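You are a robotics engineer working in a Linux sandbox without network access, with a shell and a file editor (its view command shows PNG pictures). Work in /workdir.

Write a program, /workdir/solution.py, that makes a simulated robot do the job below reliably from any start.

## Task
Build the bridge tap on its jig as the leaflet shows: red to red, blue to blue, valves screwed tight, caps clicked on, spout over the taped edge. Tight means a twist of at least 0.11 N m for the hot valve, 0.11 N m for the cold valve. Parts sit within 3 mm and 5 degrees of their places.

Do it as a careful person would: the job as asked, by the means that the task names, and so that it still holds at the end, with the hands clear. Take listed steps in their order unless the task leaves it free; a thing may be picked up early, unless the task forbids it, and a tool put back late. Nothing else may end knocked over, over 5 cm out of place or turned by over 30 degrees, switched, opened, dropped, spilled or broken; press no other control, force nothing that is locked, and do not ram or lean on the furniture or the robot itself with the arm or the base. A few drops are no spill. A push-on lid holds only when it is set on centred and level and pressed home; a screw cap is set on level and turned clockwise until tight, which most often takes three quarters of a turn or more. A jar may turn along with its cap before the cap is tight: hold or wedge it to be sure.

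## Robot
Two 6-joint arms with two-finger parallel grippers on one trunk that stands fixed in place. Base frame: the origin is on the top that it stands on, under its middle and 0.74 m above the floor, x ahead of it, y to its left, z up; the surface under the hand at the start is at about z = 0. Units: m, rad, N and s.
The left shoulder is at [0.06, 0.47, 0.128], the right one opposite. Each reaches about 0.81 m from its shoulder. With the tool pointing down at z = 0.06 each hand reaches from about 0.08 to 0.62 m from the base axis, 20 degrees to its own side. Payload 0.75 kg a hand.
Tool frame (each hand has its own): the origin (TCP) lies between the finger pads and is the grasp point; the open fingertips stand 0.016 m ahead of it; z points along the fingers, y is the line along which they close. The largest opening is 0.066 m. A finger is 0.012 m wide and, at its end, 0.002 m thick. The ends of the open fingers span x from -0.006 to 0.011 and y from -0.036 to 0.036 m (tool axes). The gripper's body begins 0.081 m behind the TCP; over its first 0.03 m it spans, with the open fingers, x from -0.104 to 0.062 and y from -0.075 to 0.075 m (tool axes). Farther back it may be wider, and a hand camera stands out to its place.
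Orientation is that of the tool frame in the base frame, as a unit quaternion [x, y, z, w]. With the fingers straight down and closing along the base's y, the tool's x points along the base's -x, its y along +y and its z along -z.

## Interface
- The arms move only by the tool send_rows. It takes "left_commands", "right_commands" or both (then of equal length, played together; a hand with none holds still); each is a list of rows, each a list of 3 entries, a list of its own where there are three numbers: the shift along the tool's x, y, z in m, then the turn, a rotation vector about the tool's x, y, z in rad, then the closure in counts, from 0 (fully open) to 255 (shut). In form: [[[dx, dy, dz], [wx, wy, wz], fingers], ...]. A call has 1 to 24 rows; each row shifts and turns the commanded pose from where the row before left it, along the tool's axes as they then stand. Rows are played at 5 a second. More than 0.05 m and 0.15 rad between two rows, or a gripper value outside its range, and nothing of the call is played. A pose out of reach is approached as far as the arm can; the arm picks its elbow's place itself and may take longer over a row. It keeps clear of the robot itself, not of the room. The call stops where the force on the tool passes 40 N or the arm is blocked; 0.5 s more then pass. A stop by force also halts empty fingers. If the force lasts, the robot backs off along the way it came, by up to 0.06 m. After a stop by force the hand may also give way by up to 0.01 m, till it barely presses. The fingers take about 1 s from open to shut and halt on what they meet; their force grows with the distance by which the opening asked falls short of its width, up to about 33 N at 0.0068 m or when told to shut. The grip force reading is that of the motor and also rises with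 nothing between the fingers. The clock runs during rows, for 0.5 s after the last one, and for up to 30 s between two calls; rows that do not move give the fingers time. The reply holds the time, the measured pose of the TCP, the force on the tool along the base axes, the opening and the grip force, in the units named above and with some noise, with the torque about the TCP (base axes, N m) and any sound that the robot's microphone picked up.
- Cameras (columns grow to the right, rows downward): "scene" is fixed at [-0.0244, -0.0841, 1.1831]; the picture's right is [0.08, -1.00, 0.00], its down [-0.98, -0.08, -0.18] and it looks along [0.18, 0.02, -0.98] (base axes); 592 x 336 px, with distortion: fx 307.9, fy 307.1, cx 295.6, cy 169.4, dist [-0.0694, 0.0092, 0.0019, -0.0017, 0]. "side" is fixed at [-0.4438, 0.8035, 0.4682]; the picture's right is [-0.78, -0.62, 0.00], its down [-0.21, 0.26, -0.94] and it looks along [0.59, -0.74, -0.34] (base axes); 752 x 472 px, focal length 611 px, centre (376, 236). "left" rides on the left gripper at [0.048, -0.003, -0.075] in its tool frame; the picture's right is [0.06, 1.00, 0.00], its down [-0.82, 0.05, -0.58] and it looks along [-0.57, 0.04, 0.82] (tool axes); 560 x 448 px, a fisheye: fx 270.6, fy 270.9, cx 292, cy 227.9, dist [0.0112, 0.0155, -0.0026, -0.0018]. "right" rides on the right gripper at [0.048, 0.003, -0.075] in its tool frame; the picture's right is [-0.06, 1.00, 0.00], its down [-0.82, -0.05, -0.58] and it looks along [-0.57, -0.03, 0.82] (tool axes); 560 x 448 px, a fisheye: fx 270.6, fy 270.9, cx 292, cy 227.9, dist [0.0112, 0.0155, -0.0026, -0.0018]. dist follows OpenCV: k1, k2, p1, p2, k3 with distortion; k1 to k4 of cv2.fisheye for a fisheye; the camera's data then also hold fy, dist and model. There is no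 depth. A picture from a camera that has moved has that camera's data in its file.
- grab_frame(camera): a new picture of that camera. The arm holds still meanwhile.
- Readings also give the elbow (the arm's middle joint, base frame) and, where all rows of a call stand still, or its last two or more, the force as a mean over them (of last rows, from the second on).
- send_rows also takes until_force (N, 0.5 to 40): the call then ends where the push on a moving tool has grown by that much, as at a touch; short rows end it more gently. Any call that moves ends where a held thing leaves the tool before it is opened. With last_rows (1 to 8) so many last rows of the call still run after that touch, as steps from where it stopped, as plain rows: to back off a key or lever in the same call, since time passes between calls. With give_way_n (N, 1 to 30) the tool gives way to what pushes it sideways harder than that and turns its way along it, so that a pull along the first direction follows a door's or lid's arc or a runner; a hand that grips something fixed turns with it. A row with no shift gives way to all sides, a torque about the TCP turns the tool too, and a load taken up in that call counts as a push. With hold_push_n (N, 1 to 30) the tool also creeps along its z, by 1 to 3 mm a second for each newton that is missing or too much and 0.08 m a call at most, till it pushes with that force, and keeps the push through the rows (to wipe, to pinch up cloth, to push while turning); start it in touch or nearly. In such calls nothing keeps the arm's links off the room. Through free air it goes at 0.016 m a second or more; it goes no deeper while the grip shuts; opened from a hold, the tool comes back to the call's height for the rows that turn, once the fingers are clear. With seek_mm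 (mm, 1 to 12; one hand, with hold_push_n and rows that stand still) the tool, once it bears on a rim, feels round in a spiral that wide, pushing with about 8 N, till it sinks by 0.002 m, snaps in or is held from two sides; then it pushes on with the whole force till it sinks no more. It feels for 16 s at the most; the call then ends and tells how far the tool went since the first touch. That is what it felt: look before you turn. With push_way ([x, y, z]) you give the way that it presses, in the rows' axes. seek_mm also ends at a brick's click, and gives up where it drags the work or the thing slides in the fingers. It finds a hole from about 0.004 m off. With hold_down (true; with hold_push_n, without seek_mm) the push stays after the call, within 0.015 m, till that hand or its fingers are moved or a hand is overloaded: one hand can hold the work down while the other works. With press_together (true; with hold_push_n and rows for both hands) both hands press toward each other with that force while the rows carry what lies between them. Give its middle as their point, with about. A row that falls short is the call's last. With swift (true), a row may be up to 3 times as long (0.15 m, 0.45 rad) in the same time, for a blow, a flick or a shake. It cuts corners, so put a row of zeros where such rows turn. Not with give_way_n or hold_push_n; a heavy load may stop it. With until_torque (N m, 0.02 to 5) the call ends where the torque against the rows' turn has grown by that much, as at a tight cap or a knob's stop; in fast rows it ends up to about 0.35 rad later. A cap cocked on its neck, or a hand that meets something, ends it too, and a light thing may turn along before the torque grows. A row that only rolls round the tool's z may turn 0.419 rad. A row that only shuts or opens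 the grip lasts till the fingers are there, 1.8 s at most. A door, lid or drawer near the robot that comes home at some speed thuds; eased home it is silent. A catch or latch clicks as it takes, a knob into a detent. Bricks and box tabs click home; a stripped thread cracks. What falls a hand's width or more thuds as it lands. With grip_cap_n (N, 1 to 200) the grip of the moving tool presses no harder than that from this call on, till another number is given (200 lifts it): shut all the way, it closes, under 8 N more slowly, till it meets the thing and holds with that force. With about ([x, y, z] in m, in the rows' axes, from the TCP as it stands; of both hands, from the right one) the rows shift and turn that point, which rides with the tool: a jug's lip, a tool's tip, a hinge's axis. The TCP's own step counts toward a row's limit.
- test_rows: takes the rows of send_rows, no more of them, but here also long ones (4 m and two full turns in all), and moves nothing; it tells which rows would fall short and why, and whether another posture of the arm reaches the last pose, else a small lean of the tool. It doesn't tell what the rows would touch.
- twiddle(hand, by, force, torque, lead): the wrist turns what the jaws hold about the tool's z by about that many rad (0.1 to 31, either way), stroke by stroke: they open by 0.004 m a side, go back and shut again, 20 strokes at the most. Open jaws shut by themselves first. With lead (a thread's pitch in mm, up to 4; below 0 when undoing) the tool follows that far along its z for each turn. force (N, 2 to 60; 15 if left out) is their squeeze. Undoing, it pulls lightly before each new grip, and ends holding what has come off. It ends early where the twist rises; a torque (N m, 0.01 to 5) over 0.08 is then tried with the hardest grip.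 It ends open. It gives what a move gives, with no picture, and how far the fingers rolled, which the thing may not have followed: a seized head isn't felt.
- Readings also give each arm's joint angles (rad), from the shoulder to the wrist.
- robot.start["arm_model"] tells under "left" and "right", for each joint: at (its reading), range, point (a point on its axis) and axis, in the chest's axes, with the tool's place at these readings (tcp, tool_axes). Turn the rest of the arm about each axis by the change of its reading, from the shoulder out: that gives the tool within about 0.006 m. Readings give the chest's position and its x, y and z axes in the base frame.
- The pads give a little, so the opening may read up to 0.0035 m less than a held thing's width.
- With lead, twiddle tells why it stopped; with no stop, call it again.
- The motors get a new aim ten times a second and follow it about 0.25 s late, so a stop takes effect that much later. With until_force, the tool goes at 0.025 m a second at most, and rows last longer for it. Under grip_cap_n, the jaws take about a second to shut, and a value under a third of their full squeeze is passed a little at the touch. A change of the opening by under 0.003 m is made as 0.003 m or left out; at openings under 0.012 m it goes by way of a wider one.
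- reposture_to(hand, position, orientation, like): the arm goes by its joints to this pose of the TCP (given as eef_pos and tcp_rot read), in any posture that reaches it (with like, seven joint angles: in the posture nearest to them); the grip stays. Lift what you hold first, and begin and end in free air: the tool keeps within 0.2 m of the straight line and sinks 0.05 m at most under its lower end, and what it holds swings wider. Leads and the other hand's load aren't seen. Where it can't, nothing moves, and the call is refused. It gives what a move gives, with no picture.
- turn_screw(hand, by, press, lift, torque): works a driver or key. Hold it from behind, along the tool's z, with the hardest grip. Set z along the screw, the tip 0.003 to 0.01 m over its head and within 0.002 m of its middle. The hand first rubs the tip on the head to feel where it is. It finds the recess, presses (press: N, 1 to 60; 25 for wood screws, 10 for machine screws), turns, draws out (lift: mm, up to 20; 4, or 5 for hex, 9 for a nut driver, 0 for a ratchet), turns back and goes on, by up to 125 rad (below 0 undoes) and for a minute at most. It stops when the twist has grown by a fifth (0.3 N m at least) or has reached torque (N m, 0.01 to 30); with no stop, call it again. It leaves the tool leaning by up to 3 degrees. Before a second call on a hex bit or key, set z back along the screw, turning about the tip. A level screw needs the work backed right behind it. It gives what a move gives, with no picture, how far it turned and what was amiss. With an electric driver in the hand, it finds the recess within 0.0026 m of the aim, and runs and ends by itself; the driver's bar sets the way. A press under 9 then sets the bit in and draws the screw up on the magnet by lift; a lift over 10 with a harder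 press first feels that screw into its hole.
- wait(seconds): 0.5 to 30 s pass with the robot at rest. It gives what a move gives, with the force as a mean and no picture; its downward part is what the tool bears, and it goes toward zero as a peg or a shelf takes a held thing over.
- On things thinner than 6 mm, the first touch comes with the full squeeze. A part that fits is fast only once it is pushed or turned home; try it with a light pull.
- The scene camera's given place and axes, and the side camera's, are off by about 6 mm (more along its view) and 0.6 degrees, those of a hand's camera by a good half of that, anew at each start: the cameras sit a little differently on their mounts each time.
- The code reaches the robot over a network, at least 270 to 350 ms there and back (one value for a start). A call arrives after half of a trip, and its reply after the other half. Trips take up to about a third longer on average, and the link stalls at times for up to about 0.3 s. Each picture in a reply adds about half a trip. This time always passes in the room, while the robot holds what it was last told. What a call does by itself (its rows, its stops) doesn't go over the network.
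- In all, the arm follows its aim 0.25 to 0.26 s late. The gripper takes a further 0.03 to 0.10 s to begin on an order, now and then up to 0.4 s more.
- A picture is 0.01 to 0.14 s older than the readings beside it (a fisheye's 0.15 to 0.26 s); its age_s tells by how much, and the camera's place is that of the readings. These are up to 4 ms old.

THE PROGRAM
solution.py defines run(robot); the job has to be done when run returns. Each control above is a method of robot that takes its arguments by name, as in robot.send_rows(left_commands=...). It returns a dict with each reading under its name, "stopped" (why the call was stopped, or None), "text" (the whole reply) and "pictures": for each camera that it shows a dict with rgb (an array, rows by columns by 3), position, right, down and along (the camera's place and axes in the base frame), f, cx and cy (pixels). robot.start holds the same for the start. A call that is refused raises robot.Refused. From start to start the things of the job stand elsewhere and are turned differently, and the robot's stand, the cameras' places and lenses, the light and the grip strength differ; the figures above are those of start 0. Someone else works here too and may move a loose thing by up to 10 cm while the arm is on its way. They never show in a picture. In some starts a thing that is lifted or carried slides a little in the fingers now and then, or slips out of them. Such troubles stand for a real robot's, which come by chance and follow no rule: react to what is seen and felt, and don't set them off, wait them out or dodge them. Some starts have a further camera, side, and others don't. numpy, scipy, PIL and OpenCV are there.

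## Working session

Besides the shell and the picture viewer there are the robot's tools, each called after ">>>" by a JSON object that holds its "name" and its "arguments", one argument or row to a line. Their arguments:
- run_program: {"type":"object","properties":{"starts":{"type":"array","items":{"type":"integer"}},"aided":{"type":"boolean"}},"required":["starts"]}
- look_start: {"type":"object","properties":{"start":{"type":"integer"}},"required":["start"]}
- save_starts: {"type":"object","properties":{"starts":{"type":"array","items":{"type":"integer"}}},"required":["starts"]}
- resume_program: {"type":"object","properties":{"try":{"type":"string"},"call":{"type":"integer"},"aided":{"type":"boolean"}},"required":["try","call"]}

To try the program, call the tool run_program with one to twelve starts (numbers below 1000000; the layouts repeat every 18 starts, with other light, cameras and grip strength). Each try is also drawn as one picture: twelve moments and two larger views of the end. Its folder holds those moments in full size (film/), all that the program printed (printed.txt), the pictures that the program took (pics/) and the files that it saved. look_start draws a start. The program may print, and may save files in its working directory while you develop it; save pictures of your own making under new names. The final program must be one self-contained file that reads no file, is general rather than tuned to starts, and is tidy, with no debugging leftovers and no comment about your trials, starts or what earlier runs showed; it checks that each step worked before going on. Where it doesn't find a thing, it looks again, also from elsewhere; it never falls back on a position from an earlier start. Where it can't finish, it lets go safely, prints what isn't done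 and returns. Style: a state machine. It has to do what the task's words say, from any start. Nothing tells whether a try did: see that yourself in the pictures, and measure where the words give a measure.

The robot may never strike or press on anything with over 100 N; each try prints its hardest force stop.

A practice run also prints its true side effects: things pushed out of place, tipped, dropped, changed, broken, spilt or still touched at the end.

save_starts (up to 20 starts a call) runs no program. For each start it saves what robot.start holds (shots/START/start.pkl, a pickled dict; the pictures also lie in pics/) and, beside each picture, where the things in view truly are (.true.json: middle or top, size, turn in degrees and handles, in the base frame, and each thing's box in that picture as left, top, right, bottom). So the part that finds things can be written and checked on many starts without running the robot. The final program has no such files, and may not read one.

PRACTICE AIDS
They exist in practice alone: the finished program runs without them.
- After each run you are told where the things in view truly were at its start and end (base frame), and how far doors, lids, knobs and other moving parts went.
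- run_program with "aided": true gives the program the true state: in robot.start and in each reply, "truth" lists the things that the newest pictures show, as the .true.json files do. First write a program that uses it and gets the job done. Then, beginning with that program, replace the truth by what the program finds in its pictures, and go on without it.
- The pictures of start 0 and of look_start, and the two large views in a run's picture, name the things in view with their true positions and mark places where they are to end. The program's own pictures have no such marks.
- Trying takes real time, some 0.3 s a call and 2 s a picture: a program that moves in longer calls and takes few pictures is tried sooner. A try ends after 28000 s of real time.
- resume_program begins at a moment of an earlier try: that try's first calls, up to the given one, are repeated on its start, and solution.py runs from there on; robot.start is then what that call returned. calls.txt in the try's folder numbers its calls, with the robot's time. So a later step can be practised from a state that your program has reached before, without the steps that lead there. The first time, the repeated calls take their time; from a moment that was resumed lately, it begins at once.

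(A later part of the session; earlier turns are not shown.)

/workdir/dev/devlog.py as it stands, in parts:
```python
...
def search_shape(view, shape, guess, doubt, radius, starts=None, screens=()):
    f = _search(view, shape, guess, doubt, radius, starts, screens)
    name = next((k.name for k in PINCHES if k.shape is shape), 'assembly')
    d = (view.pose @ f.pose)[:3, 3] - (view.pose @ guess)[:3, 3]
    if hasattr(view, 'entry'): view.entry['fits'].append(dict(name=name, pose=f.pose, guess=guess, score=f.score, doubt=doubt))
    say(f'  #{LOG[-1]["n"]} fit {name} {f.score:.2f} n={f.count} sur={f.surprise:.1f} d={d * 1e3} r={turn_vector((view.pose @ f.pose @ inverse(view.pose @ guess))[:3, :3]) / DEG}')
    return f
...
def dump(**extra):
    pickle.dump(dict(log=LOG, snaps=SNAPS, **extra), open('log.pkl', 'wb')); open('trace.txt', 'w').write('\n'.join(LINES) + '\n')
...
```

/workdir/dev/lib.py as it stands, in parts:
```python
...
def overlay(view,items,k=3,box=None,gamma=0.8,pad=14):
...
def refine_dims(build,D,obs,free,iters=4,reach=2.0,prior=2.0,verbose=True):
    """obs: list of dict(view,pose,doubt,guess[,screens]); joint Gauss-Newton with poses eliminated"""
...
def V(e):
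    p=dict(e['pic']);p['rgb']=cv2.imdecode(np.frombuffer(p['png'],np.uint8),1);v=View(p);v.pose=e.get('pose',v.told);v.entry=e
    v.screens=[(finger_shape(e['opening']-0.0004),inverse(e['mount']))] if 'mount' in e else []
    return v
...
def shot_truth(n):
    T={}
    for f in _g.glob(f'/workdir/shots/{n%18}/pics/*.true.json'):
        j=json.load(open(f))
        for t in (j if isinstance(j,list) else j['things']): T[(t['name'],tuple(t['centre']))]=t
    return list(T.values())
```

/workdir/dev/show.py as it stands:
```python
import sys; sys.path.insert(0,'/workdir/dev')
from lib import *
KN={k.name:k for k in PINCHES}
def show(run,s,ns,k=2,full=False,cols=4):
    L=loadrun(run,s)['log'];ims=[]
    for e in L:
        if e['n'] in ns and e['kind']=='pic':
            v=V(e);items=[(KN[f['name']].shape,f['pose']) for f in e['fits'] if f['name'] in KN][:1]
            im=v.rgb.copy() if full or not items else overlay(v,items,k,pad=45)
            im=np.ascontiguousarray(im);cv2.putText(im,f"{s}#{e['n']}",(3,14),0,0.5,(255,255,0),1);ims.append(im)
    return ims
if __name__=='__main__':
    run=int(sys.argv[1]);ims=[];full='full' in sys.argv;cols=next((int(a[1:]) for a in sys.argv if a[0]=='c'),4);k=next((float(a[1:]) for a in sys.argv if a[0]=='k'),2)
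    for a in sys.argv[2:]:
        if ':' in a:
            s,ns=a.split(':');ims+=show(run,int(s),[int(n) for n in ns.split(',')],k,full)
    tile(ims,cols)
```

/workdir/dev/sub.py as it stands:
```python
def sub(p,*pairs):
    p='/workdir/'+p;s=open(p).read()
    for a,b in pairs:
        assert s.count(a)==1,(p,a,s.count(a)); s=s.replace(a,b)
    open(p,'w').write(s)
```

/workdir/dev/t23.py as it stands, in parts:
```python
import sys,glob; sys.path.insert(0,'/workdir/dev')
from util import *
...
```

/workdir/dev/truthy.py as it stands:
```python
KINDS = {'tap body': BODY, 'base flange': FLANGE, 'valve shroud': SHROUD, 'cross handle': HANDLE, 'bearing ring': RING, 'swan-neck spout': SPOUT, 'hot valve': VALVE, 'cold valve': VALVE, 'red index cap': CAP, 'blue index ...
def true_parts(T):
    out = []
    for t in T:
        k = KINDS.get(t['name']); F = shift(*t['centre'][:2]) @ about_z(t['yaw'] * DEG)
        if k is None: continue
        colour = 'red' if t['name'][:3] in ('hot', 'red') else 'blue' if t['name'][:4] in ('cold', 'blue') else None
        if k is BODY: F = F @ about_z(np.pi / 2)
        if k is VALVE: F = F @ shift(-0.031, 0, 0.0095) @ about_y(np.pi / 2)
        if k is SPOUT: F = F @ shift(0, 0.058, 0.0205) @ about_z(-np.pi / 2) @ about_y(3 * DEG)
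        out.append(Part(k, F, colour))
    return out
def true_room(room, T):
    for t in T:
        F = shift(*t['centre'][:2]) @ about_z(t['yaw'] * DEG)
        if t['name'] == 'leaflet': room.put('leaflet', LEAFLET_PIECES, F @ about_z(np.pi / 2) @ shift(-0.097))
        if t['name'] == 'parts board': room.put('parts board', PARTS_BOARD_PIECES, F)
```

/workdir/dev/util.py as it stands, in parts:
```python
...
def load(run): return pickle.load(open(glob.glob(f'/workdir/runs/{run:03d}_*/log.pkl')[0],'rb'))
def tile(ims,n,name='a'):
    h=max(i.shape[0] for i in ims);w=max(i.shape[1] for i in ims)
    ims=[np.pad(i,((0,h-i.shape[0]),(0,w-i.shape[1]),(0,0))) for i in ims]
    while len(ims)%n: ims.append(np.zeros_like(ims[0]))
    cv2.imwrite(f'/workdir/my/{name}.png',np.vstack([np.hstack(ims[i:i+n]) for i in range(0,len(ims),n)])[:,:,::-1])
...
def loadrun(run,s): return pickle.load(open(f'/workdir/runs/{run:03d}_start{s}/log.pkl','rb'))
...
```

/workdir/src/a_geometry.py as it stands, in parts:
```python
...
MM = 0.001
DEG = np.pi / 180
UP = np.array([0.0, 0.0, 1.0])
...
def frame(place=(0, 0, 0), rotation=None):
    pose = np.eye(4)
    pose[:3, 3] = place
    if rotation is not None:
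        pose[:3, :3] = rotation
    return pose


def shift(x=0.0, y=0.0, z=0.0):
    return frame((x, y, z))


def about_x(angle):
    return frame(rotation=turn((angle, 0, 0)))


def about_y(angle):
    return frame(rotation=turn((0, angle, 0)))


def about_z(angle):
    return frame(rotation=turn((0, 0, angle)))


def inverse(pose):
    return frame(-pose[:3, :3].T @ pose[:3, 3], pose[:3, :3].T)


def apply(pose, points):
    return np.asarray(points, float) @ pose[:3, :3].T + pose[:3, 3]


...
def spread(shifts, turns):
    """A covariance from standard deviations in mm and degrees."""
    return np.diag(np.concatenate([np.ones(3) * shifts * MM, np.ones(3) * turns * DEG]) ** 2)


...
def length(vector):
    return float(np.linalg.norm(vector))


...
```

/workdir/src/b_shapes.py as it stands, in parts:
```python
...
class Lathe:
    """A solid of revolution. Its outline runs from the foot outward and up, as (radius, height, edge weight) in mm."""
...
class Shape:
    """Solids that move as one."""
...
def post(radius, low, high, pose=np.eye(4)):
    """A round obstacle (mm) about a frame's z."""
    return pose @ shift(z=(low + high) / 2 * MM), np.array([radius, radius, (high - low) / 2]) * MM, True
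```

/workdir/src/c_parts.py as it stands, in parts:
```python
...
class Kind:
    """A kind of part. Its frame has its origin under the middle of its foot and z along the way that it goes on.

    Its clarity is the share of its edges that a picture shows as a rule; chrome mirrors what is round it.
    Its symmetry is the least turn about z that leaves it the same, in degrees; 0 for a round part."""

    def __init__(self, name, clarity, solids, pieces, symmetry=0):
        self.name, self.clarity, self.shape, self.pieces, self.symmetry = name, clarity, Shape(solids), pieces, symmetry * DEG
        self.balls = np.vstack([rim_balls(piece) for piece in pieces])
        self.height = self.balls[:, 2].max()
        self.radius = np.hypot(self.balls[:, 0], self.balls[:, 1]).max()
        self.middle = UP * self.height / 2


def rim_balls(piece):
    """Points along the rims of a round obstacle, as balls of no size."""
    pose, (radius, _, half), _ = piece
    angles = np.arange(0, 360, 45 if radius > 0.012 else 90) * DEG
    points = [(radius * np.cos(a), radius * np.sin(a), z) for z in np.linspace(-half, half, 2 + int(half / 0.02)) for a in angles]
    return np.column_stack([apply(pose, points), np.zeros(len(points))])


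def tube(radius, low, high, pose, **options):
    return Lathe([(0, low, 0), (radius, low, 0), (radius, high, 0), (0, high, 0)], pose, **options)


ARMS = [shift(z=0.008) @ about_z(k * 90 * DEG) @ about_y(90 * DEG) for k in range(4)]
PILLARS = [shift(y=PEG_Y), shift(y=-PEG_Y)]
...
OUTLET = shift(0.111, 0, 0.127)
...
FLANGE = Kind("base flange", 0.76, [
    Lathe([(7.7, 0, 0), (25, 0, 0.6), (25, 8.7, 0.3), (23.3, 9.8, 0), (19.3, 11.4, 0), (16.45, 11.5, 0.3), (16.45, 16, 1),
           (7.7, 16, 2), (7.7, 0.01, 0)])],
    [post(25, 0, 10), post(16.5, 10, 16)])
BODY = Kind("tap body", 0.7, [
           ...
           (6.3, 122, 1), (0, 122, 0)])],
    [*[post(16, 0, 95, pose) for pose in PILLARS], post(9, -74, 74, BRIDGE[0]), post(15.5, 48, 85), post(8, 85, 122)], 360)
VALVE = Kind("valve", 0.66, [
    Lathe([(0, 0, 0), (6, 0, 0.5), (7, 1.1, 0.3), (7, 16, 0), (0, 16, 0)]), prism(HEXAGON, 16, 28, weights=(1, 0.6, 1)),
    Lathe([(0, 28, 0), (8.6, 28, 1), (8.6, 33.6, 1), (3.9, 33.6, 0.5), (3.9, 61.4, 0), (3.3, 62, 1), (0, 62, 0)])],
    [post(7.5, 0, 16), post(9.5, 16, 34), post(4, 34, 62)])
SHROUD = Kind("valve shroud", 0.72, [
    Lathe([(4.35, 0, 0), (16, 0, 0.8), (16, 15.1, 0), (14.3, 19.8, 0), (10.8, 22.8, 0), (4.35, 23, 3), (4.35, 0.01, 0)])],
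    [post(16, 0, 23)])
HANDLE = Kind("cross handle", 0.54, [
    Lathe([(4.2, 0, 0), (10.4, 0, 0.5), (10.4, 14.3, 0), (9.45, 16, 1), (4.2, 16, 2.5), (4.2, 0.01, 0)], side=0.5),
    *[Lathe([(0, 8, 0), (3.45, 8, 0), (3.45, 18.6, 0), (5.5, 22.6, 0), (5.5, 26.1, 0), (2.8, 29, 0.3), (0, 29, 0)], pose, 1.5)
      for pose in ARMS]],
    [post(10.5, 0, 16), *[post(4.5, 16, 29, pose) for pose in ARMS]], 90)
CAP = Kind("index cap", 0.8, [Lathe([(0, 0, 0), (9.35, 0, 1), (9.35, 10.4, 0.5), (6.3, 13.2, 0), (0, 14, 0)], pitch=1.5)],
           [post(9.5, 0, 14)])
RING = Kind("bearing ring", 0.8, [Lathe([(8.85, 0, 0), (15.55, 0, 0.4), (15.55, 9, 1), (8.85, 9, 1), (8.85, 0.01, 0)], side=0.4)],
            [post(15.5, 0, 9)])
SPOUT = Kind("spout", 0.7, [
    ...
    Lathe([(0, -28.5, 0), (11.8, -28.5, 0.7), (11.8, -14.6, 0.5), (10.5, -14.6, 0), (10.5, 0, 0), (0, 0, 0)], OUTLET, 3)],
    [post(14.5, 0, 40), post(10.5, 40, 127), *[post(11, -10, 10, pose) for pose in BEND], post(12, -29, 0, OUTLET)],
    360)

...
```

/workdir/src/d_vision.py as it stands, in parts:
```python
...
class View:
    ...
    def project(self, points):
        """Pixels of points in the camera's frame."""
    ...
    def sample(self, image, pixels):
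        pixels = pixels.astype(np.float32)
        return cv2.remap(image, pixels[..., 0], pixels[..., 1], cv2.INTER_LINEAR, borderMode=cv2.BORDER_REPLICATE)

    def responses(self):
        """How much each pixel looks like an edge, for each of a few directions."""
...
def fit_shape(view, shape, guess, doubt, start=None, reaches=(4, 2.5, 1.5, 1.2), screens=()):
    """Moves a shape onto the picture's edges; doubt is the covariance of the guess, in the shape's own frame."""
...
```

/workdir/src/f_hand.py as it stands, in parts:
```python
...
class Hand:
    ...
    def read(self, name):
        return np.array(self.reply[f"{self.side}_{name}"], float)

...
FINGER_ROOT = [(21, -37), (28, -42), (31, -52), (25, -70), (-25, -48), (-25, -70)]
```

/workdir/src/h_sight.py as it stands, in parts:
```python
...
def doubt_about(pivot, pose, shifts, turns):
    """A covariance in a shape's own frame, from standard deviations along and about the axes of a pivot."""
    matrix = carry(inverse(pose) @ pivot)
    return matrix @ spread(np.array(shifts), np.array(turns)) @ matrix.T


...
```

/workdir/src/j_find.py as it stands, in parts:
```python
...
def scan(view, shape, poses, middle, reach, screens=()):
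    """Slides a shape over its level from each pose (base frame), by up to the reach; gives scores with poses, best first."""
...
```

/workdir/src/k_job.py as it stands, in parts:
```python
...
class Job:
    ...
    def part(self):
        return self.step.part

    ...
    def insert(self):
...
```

View /workdir/my/a.png

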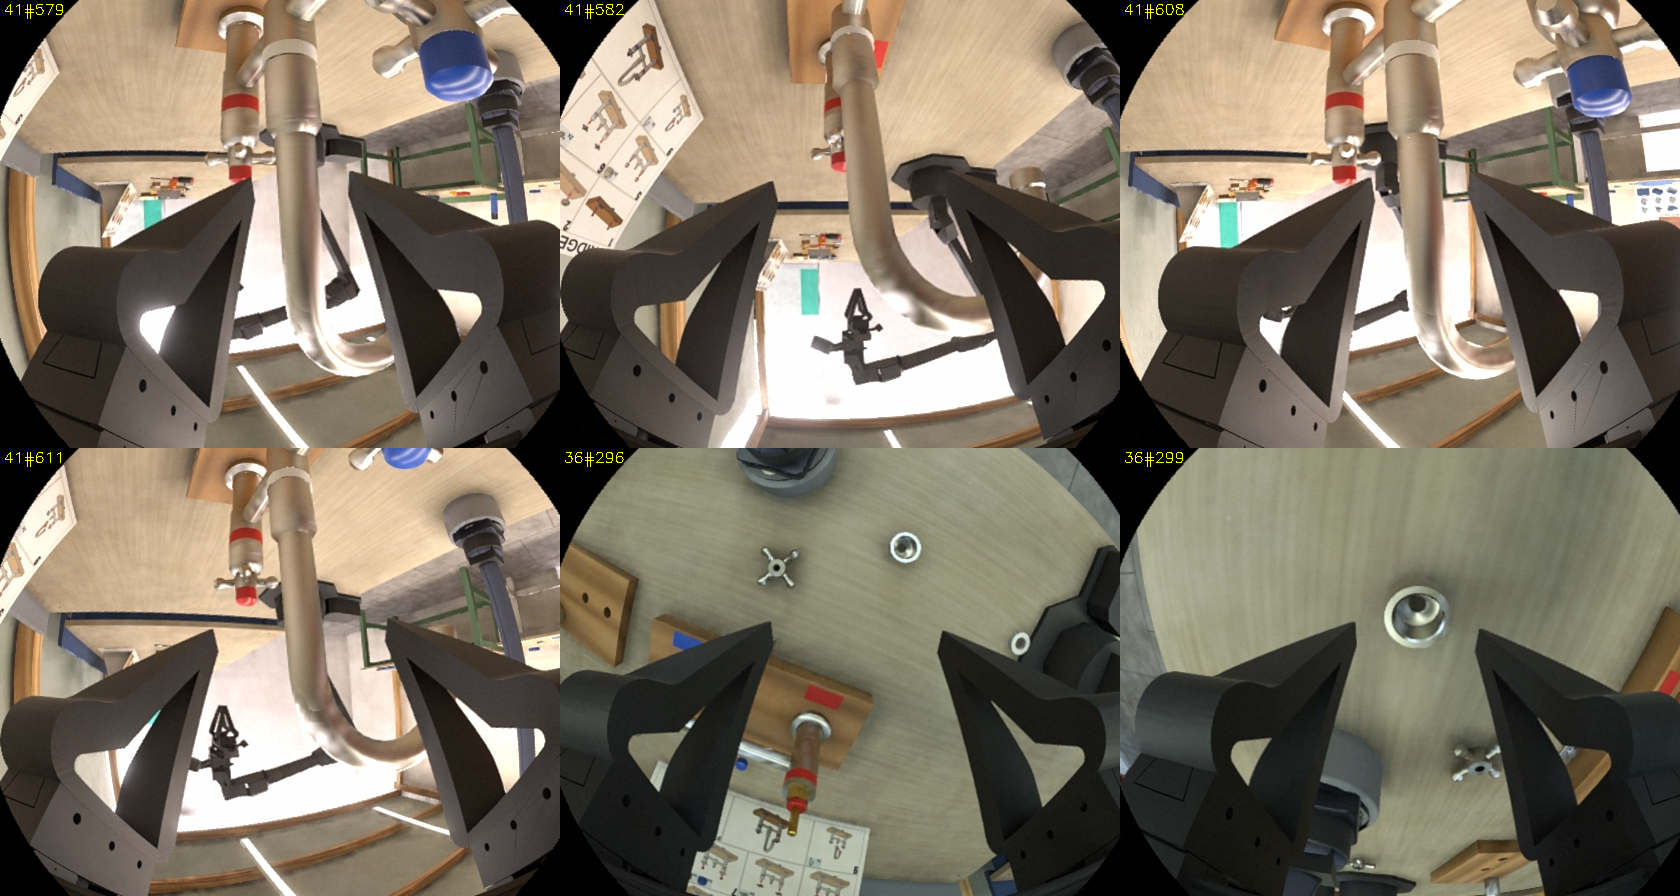

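```bash
cd /workdir && cat > dev/surveys.py <<'E'
import sys,glob; sys.path.insert(0,'/workdir/dev')
from lib import *
out=[]
for f in sorted(glob.glob('/workdir/runs/01[3-9]_*/log.pkl')+glob.glob('/workdir/runs/0[2-9]?_*/log.pkl')):
    L=pickle.load(open(f,'rb'))['log']; name=f.split('/')[-2]
    for e in L:
        if e['kind']=='pic' and ('spots' in e or e['cam']=='scene' or e['tag'].startswith('approach')):
            e=dict(e); e['run']=name; e.pop('fits',None) if 'spots' in e else 0; out.append(e)
pickle.dump(out,open('/workdir/dev/surveys.pkl','wb')); print(len(out))
E
python3 dev/surveys.py; python3 - <<'E'
import sys; sys.path.insert(0,'/workdir/dev')
from lib import *
S=[e for e in pickle.load(open('/workdir/dev/surveys.pkl','rb')) if 'spots' in e]
print(len(S)); print(S[0]['truth'][0])
ims=[];seen={}
for e in S:
    k=seen[e['run']]=seen.get(e['run'],-1)+1
    if k==len(seen)%4:
        v=V(e);im=v.rgb.copy()
        for p in v.project(apply(inverse(v.pose),e['spots'])): im[int(p[1]),int(p[0])]=(0,255,0)
        cv2.putText(im,f"{e['run'][4:]}#{e['n']}",(3,14),0,0.5,(255,255,0),1);ims.append(im[:330])
tile(ims,3)
E
```

```text
284
116
{'name': 'tap body', 'centre': [0.386, 0.35, 0.061], 'size': [0.212, 0.032, 0.122], 'yaw': -87.0, 'tilt': 0, 'foot_top_z': [0.0, 0.122]}
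```

View /workdir/my/a.png

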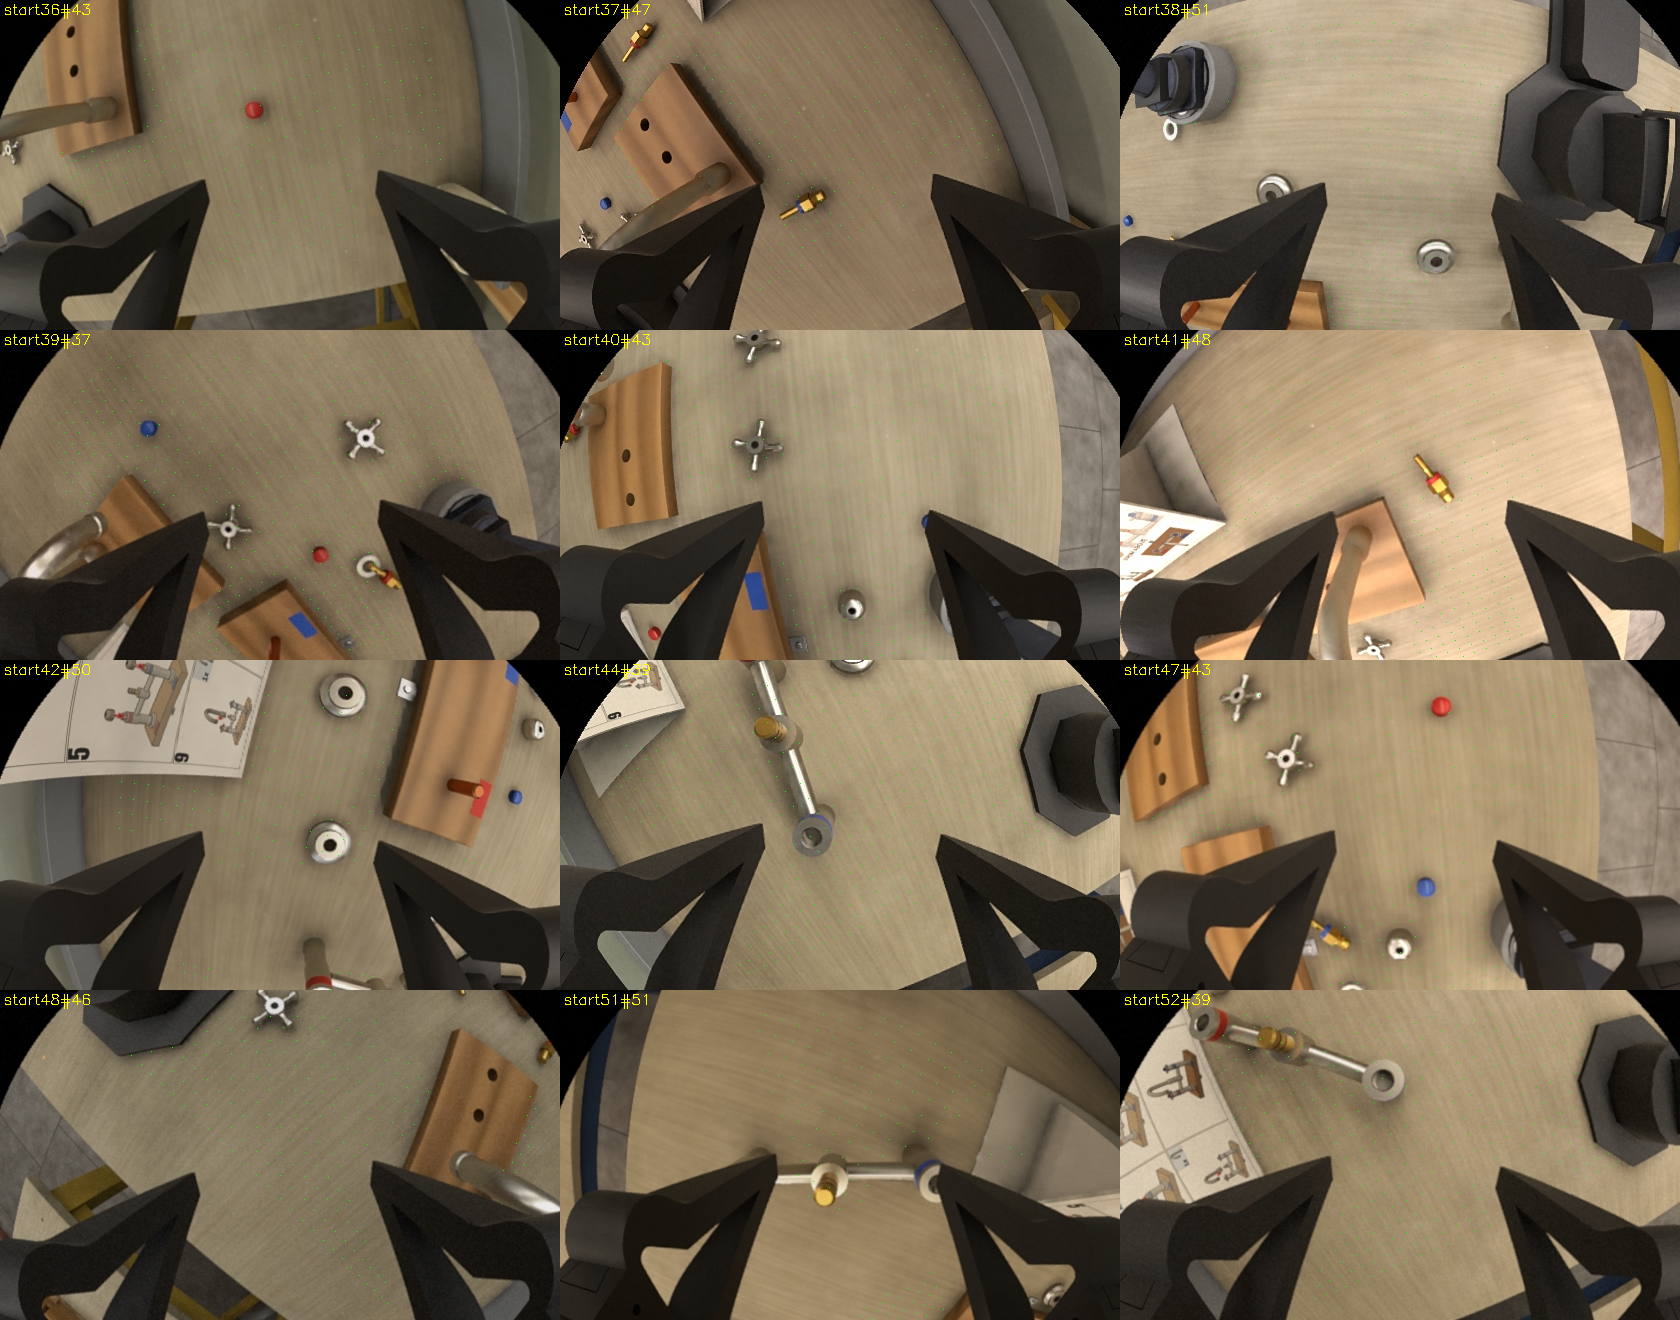

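```bash
cd /workdir && cat dev/sub.py; python3 dev/show.py 13 39:143,150,157,164 k3 && python3 - <<'E'
import sys; sys.path.insert(0,'/workdir/dev')
from util import *
L=loadrun(13,39)['log']
print([t for e in L if e['n']==143 for t in e['truth'] if 'hot' in t['name'] or 'ring' in t['name']])
print([e['n'] for e in L if e['kind']=='pic' and e['n']>135])
import json,glob
for s in range(18):
    T={}
    for f in glob.glob(f'/workdir/shots/{s}/pics/*.true.json'):
        j=json.load(open(f))
        for t in (j if isinstance(j,list) else j['things']): T[(t['name'],tuple(t['centre']))]=t
    print(s,[(t['name'],t['tilt'],t['foot_top_z']) for t in T.values() if t.get('tilt') not in (0,None) and 'spout' not in t['name']])
E
```

```text
def sub(p,*pairs):
    p='/workdir/'+p;s=open(p).read()
    for a,b in pairs:
        assert s.count(a)==1,(p,a,s.count(a)); s=s.replace(a,b)
    open(p,'w').write(s)Traceback (most recent call last):
  File "/workdir/dev/show.py", line 17, in <module>
    tile(ims,cols)
    ~~~~^^^^^^^^^^
  File "/workdir/dev/util.py", line 4, in tile
    h=max(i.shape[0] for i in ims);w=max(i.shape[1] for i in ims)
ValueError: max() iterable argument is empty
```

View /workdir/my/a.png

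```text
The path /workdir/my/a.png does not exist. Please provide a valid path.
```

```bash
cd /workdir && python3 - <<'E'
import sys; sys.path.insert(0,'/workdir/dev')
from lib import *
L=loadrun(13,39)['log']
P=[e for e in L if e['kind']=='pic' and e['n']>135 and e['tag'].startswith('approach')]
print([t for t in P[0]['truth'] if 'hot' in t['name'] or 'ring' in t['name']],[e['n'] for e in P])
e=P[0];v=V(e)
tile([overlay(v,[(VALVE.shape,e['fits'][0]['guess'])],4,pad=50),overlay(v,[(VALVE.shape,e['fits'][0]['pose'])],4,pad=50)],2)
for s in range(18):
    print(s,[(t['name'],t['tilt'],t['foot_top_z']) for t in shot_truth(s) if t.get('tilt') not in (0,None) and 'spout' not in t['name']])
E
```

```text
[{'name': 'bearing ring', 'centre': [0.131, -0.007, 0.005], 'size': [0.031, 0.031, 0.009], 'yaw': 8.0, 'tilt': 0, 'foot_top_z': [0.0, 0.009]}, {'name': 'hot valve', 'centre': [0.119, 0.016, 0.011], 'size': [0.019, 0.022, 0.062], 'yaw': 110.0, 'tilt': 82, 'foot_top_z': [-0.002, 0.025]}] [142, 149, 156, 163, 170, 177]
0 [('hot valve', 90, [0.0, 0.019]), ('cold valve', 90, [0.0, 0.019])]
1 [('hot valve', 90, [0.0, 0.019]), ('cold valve', 90, [0.0, 0.019])]
2 [('hot valve', 90, [0.0, 0.019]), ('cold valve', 90, [0.0, 0.019])]
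3 [('hot valve', 82, [-0.002, 0.025]), ('cold valve', 90, [0.0, 0.019])]
4 [('hot valve', 90, [0.0, 0.019]), ('cold valve', 90, [0.0, 0.019])]
5 [('hot valve', 90, [0.0, 0.019]), ('cold valve', 90, [0.0, 0.019])]
6 [('hot valve', 90, [0.0, 0.019]), ('cold valve', 90, [0.0, 0.019])]
7 [('hot valve', 90, [0.0, 0.019]), ('cold valve', 90, [0.0, 0.019])]
8 [('hot valve', 90, [0.0, 0.019]), ('cold valve', 90, [0.0, 0.019])]
9 [('hot valve', 90, [0.0, 0.019]), ('cold valve', 90, [0.0, 0.019])]
10 [('hot valve', 90, [0.0, 0.019]), ('cold valve', 90, [0.0, 0.019])]
11 [('hot valve', 90, [0.0, 0.019]), ('cold valve', 90, [0.0, 0.019])]
12 [('hot valve', 90, [0.0, 0.019]), ('cold valve', 90, [0.0, 0.019])]
13 [('hot valve', 90, [0.0, 0.019]), ('cold valve', 90, [0.0, 0.019])]
14 [('hot valve', 90, [0.0, 0.019]), ('cold valve', 90, [0.0, 0.019])]
15 [('hot valve', 90, [0.0, 0.019]), ('cold valve', 90, [0.0, 0.019])]
16 [('hot valve', 90, [0.0, 0.019]), ('cold valve', 90, [0.0, 0.019])]
17 [('hot valve', 90, [0.0, 0.019]), ('cold valve', 90, [0.0, 0.019])]
```

View /workdir/my/a.png

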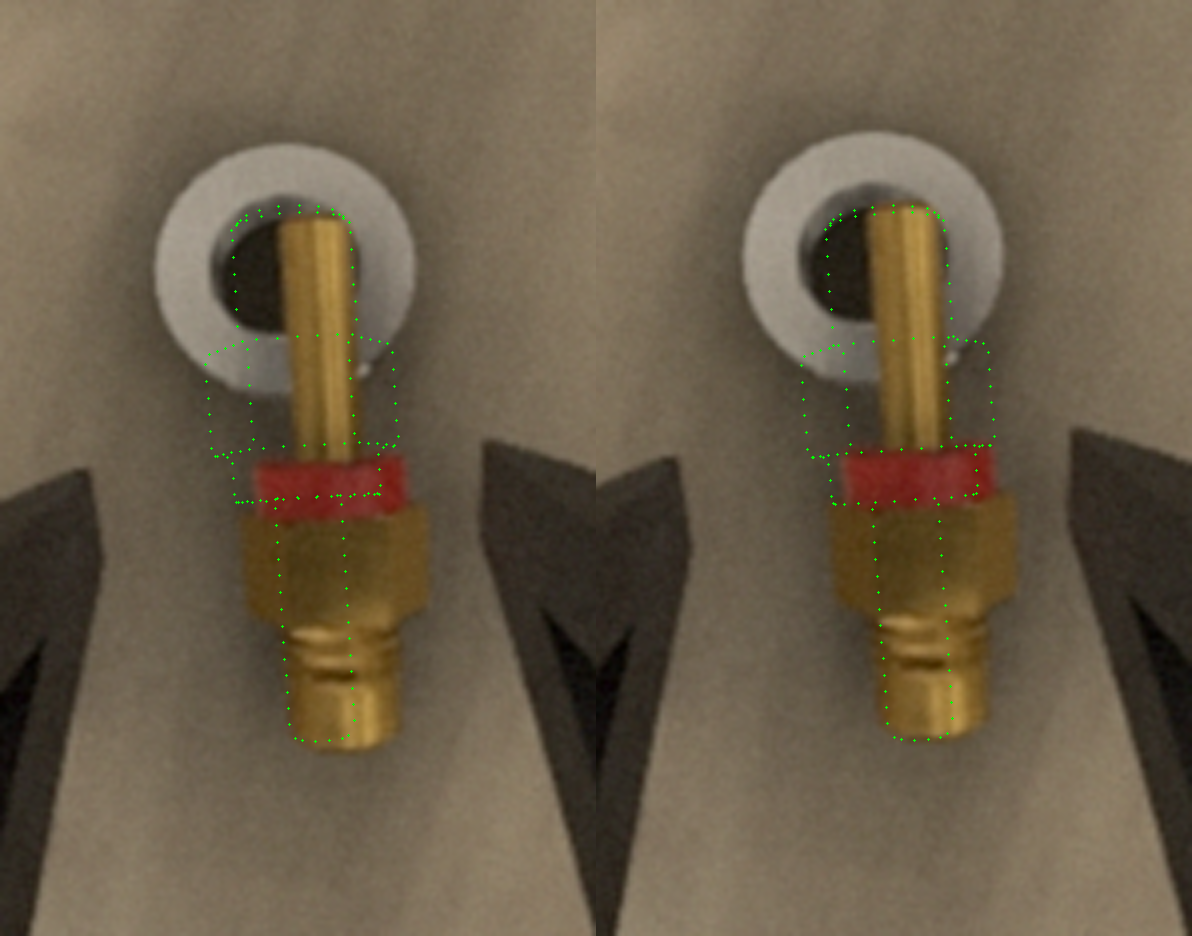

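```bash
cd /workdir && cp -r src src_013 && python3 - <<'E'
import sys; sys.path.insert(0,'dev')
from sub import sub
sub('src/c_parts.py',
('''    Its symmetry is the least turn about z that leaves it the same, in degrees; 0 for a round part."""

    def __init__(self, name, clarity, solids, pieces, symmetry=0):
        self.name, self.clarity, self.shape, self.pieces, self.symmetry = name, clarity, Shape(solids), pieces, symmetry * DEG
        self.balls = np.vstack([rim_balls(piece) for piece in pieces])
        self.height = self.balls[:, 2].max()
        self.radius = np.hypot(self.balls[:, 0], self.balls[:, 1]).max()
        self.middle = UP * self.height / 2
''','''    Its symmetry is the least turn about z that leaves it the same, in degrees; 0 for a round part.
    Its stances are the ways in which it can rest on the table, the usual one first.
    Its mark is a round piece of it that is red or blue."""

    def __init__(self, name, clarity, solids, pieces, stances, symmetry=0, mark=None):
        self.name, self.clarity, self.shape, self.pieces, self.symmetry = name, clarity, Shape(solids), pieces, symmetry * DEG
        self.balls = np.vstack([rim_balls(piece) for piece in pieces])
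        self.mark = mark and rim_balls(mark)[:, :3]
        self.height = self.balls[:, 2].max()
        self.middle = UP * self.height / 2
        self.span = np.linalg.norm(self.balls[:, :3] - self.middle, axis=1).max()
        self.stances = [self.resting(stance) for stance in stances]

    def resting(self, attitude):
        """The pose with this attitude that touches the table and has the middle over the origin."""
        return shift(*-apply(attitude, self.middle)[:2], -apply(attitude, self.balls[:, :3])[:, 2].min()) @ attitude

    def turned(self, stance, error):
        """A stance at so many headings that one of them is off by no more than the error at the part's rim."""
        period = self.symmetry if abs(stance[2, 2]) > 0.99 else 2 * np.pi
        count = int(period * self.span / (2 * error)) + 1
        return [about_z(period * k / count) @ stance for k in range(count)]
'''),
('''ARMS = [shift''','''UPRIGHT, LYING, OVERTURNED = (about_y(angle * DEG) for angle in (0, 90, 180))
ARMS = [shift'''),
('''    [post(25, 0, 10), post(16.5, 10, 16)])''','''    [post(25, 0, 10), post(16.5, 10, 16)], [UPRIGHT, OVERTURNED, LYING])'''),
('''post(15.5, 48, 85), post(8, 85, 122)], 360)''','''post(15.5, 48, 85), post(8, 85, 122)],
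    [UPRIGHT, LYING], 360, post(15, 78, 86, PILLARS[0]))'''),
('''post(4, 34, 62)])''','''post(4, 34, 62)], [LYING], mark=post(2, 30, 32))'''),
('''    [post(16, 0, 23)])''','''    [post(16, 0, 23)], [UPRIGHT, OVERTURNED, LYING])'''),
('''for pose in ARMS]], 90)''','''for pose in ARMS]], [UPRIGHT, OVERTURNED], 90)'''),
('''           [post(9.5, 0, 14)])''','''           [post(9.5, 0, 14)], [UPRIGHT, OVERTURNED, LYING], mark=post(4, 4, 10))'''),
('''            [post(15.5, 0, 9)])''','''            [post(15.5, 0, 9)], [UPRIGHT, LYING])'''),
('''post(12, -29, 0, OUTLET)],
    360)''','''post(12, -29, 0, OUTLET)],
    [about_x(90 * DEG), about_x(-90 * DEG)], 360)'''),
('''    Lathe([(4.35, 0, 0), (16, 0, 0.8), (16, 15.1, 0), (14.3, 19.8, 0), (10.8, 22.8, 0), (4.35, 23, 3), (4.35, 0.01, 0)])],''',
'''    Lathe([(12, 0, 1), (16, 0, 0.8), (16, 15.1, 0), (14.3, 19.8, 0), (10.8, 22.8, 0), (4.35, 23, 3), (4.35, 18, 0.5), (12, 18, 0),
           (12, 0.01, 0)])],'''))
E
grep -n "\.radius" src/*.py; python3 - <<'E'
import sys; sys.path.insert(0,'/workdir/dev')
from lib import *
L=loadrun(13,36)['log']
ims=[]
for e in L:
    if e['kind']=='pic' and e['n'] in (296,299,305,314):
        v=V(e)
        t=[t for t in e['truth'] if t['name']=='valve shroud' and t['tilt']>100][0]
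        g=inverse(v.pose)@shift(*t['centre'][:2],t['foot_top_z'][0])@SHROUD.stances[1]
        f=search_shape(v,SHROUD.shape,g,spread([8,8,1],[.5,.5,1]),25);print(f.score,f.count)
        ims.append(overlay(v,[(SHROUD.shape,f.pose)],6 if e['n']>296 else 10,pad=12))
tile(ims,4)
E
```

```text
0.8665565372335625 116
0.5032063722419312 115
0.5818987899674247 116
0.5091721471237236 114
```

View /workdir/my/a.png

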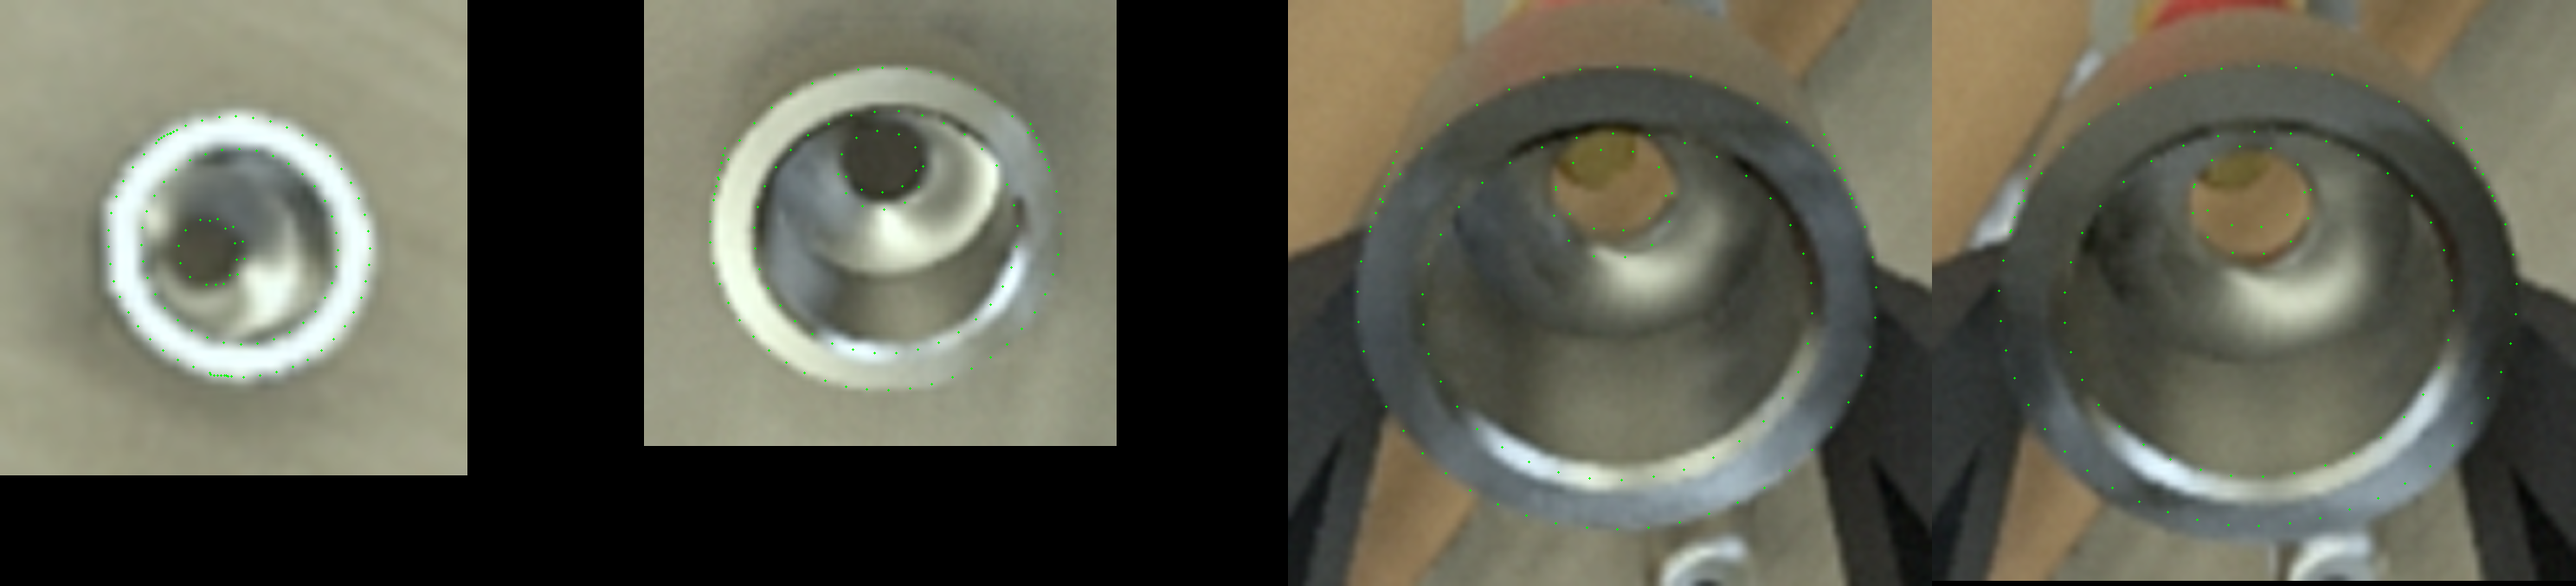

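```bash
cd /workdir && python3 - <<'E'
import sys; sys.path.insert(0,'/workdir/dev')
from lib import *
L=loadrun(13,36)['log']
def build(D): return Shape([Lathe([(D[0], 0, 1), (16, 0, 0.8), (16, 15.1, 0), (14.3, 19.8, 0), (10.8, 22.8, 0), (4.35, 23, 3), (D[2], D[1], 1), (D[0], 14, 0),(D[0], 0.01, 0)])])
obs=[];D=[12.5,21.5,4.35]
for e in L:
    if e['kind']=='pic' and e['n'] in (299,305,314,322,334,340):
        v=V(e)
        t=[t for t in e['truth'] if t['name']=='valve shroud' and t['tilt']>100][0]
        g=inverse(v.pose)@shift(*t['centre'][:2],t['foot_top_z'][0])@SHROUD.stances[1]
        d=spread([8,8,3],[4,4,1]) if e['n']>299 else spread([8,8,1],[.5,.5,1])
        f=search_shape(v,build(D),g,d,25);print(f.score,f.count)
        obs.append(dict(view=v,pose=f.pose,doubt=d,guess=g))
D=refine_dims(build,D,obs,[0,1,2],5)
print([round(o['fit'].score,2) for o in obs])
E
```

```text
0.6184044414056716 117
0.6857060762448276 117
0.68475494690582 115
0.4314380155475114 109
0.8025636071315668 101
0.7977277166355828 101
[12.72, 22.03, 4.42] score 0.668
[12.73, 22.53, 4.36] score 0.714
[12.72, 22.59, 4.35] score 0.715
 sd [0.04, 0.38, 0.09]
[0.64, 0.75, 0.79, 0.43, 0.83, 0.83]
```

```bash
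cd /workdir && python3 - <<'E'
import sys; sys.path.insert(0,'dev')
from sub import sub
sub('src/c_parts.py',('''    Lathe([(12, 0, 1), (16, 0, 0.8), (16, 15.1, 0), (14.3, 19.8, 0), (10.8, 22.8, 0), (4.35, 23, 3), (4.35, 18, 0.5), (12, 18, 0),
           (12, 0.01, 0)])],''','''    Lathe([(12.7, 0, 1), (16, 0, 0.8), (16, 15.1, 0), (14.3, 19.8, 0), (10.8, 22.8, 0), (4.35, 23, 3), (4.35, 22.5, 0),
           (12.7, 14, 0), (12.7, 0.01, 0)])],'''))
E
cat > dev/d1.py <<'E'
import sys; sys.path.insert(0,'/workdir/dev')
from lib import *
exec(open('/workdir/dev/truthy.py').read())
def VV(e):
    v=V(e); blank=np.zeros(v.usable.shape,np.uint8)
    if 'mount' in e:
        for sign in (1,-1):
            corners=np.array([(x,sign*(y+e['opening']/MM/2),z) for x,z in FINGER_ROOT for y in (2,17,32,50)])
            cv2.fillConvexPoly(blank,cv2.convexHull(np.rint(v.project(apply(inverse(e['mount']),corners*MM))).astype(np.int32)),1)
    v.usable&=blank==0
    return v
if __name__=='__main__':
    S=[e for e in pickle.load(open('/workdir/dev/surveys.pkl','rb')) if 'spots' in e]
    rows=[];bg=[]
    for e in S:
        v=VV(e);sp=e['spots']
        if not len(sp): continue
        R=np.max(v.responses(),axis=0)
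        out=[]
        for k in (0.5,0.7,0.85):
            b=cv2.blur((R>k).astype(np.float32),(21,21))
            out.append(v.sample(b,v.project(apply(inverse(v.pose),sp+0.008*UP))[None])[0])
        out=np.array(out).T
        far=np.ones(len(sp),bool)
        for t in e['truth']:
            d=np.linalg.norm(sp[:,:2]-t['centre'][:2],axis=1)
            far&=d>0.06
            if t['name'] in KINDS and t['foot_top_z'][1]<0.03 and d.min()<0.0145: rows.append((t['name'],e['run'],e['n'],*out[d<0.03].max(0)))
        bg.append(out[far])
    bg=np.vstack(bg);print(len(rows),np.percentile(bg,[50,75,90,95],axis=0))
    for n in KINDS:
        a=np.array([r[3:] for r in rows if r[0]==n])
        if len(a): print(n,len(a),a.min(0),np.median(a,0))
E
python3 dev/d1.py
```

```text
161 [[0.005 0.    0.   ]
 [0.031 0.    0.   ]
 [0.248 0.131 0.061]
 [0.398 0.238 0.145]]
base flange 26 [0.585 0.534 0.456] [0.806 0.682 0.581]
valve shroud 29 [0.407 0.273 0.227] [0.799 0.679 0.582]
cross handle 28 [0.699 0.525 0.378] [0.807 0.674 0.588]
bearing ring 20 [0.626 0.575 0.461] [0.804 0.72  0.646]
hot valve 17 [0.643 0.572 0.4  ] [0.857 0.764 0.6  ]
cold valve 12 [0.546 0.473 0.393] [0.857 0.689 0.5  ]
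red index cap 17 [0.548 0.454 0.351] [0.675 0.547 0.434]
blue index cap 12 [0.515 0.418 0.341] [0.621 0.523 0.434]
```

```bash
cd /workdir && cat > dev/d2.py <<'E'
import sys; sys.path.insert(0,'/workdir/dev')
from d1 import *
SMALL=[FLANGE,VALVE,SHROUD,HANDLE,CAP,RING]
def busy_spots(view,spots):
    busy=cv2.blur((np.max(view.responses(),axis=0)>0.7).astype(np.float32),(21,21))
    levels=view.sample(busy,view.project(apply(inverse(view.pose),spots+0.008*UP))[None])[0]
    chosen=[]
    for i in np.argsort(-levels):
        if levels[i]>0.15 and all(length(spots[i]-o)>0.03 for o in chosen): chosen.append(spots[i])
    return chosen
def hue(view,kind,pose):
    return view.sample(view.colour,view.project(apply(inverse(view.pose)@pose,kind.mark if kind.mark is not None else kind.balls[:,:3]*0.7+0.3*kind.middle))[None])[0].mean(0)
if __name__=='__main__':
    S=[e for e in pickle.load(open('/workdir/dev/surveys.pkl','rb')) if 'spots' in e][int(sys.argv[1])::2]
    rows=[];t0=time.time()
    for e in S:
        v=VV(e);sp=e['spots']
        if not len(sp): continue
        for ci,c in enumerate(busy_spots(v,sp)):
            for kind in SMALL:
                for si,st in enumerate(kind.stances):
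                    hits=scan(v,kind.shape,[frame(c)@p for p in kind.turned(st,0.0035)],kind.middle,0.026,v.screens)
                    for sc,pose in hits[:2]:
                        pivot=frame(apply(pose,kind.middle));lean,rise=(4,2) if kind is VALVE else (0.3,1)
                        f=fit_shape(v,kind.shape,inverse(v.pose)@pose,doubt_about(pivot,pose,(5,5,rise),(lean,lean,10)),None,(3,2,1.5,1.2),v.screens)
                        P=v.pose@f.pose;m=apply(P,kind.middle)
                        rows.append(dict(run=e['run'],n=e['n'],ci=ci,kind=kind.name,si=si,slide=sc,score=f.score,count=f.count,pose=P,mid=m,near=np.linalg.norm(sp[:,:2]-m[:2],axis=1).min(),hue=hue(v,kind,P),dist=length(f.pose[:3,3])))
    print(time.time()-t0,len(S),len(rows))
    pickle.dump(rows,open(f'/tmp/d2_{sys.argv[1]}.pkl','wb'))
E
export OMP_NUM_THREADS=1 OPENBLAS_NUM_THREADS=1; python3 dev/d2.py 0 & python3 dev/d2.py 1; wait
```

```text
171.77938556671143 58 9912
202.44931387901306 58 11676
```

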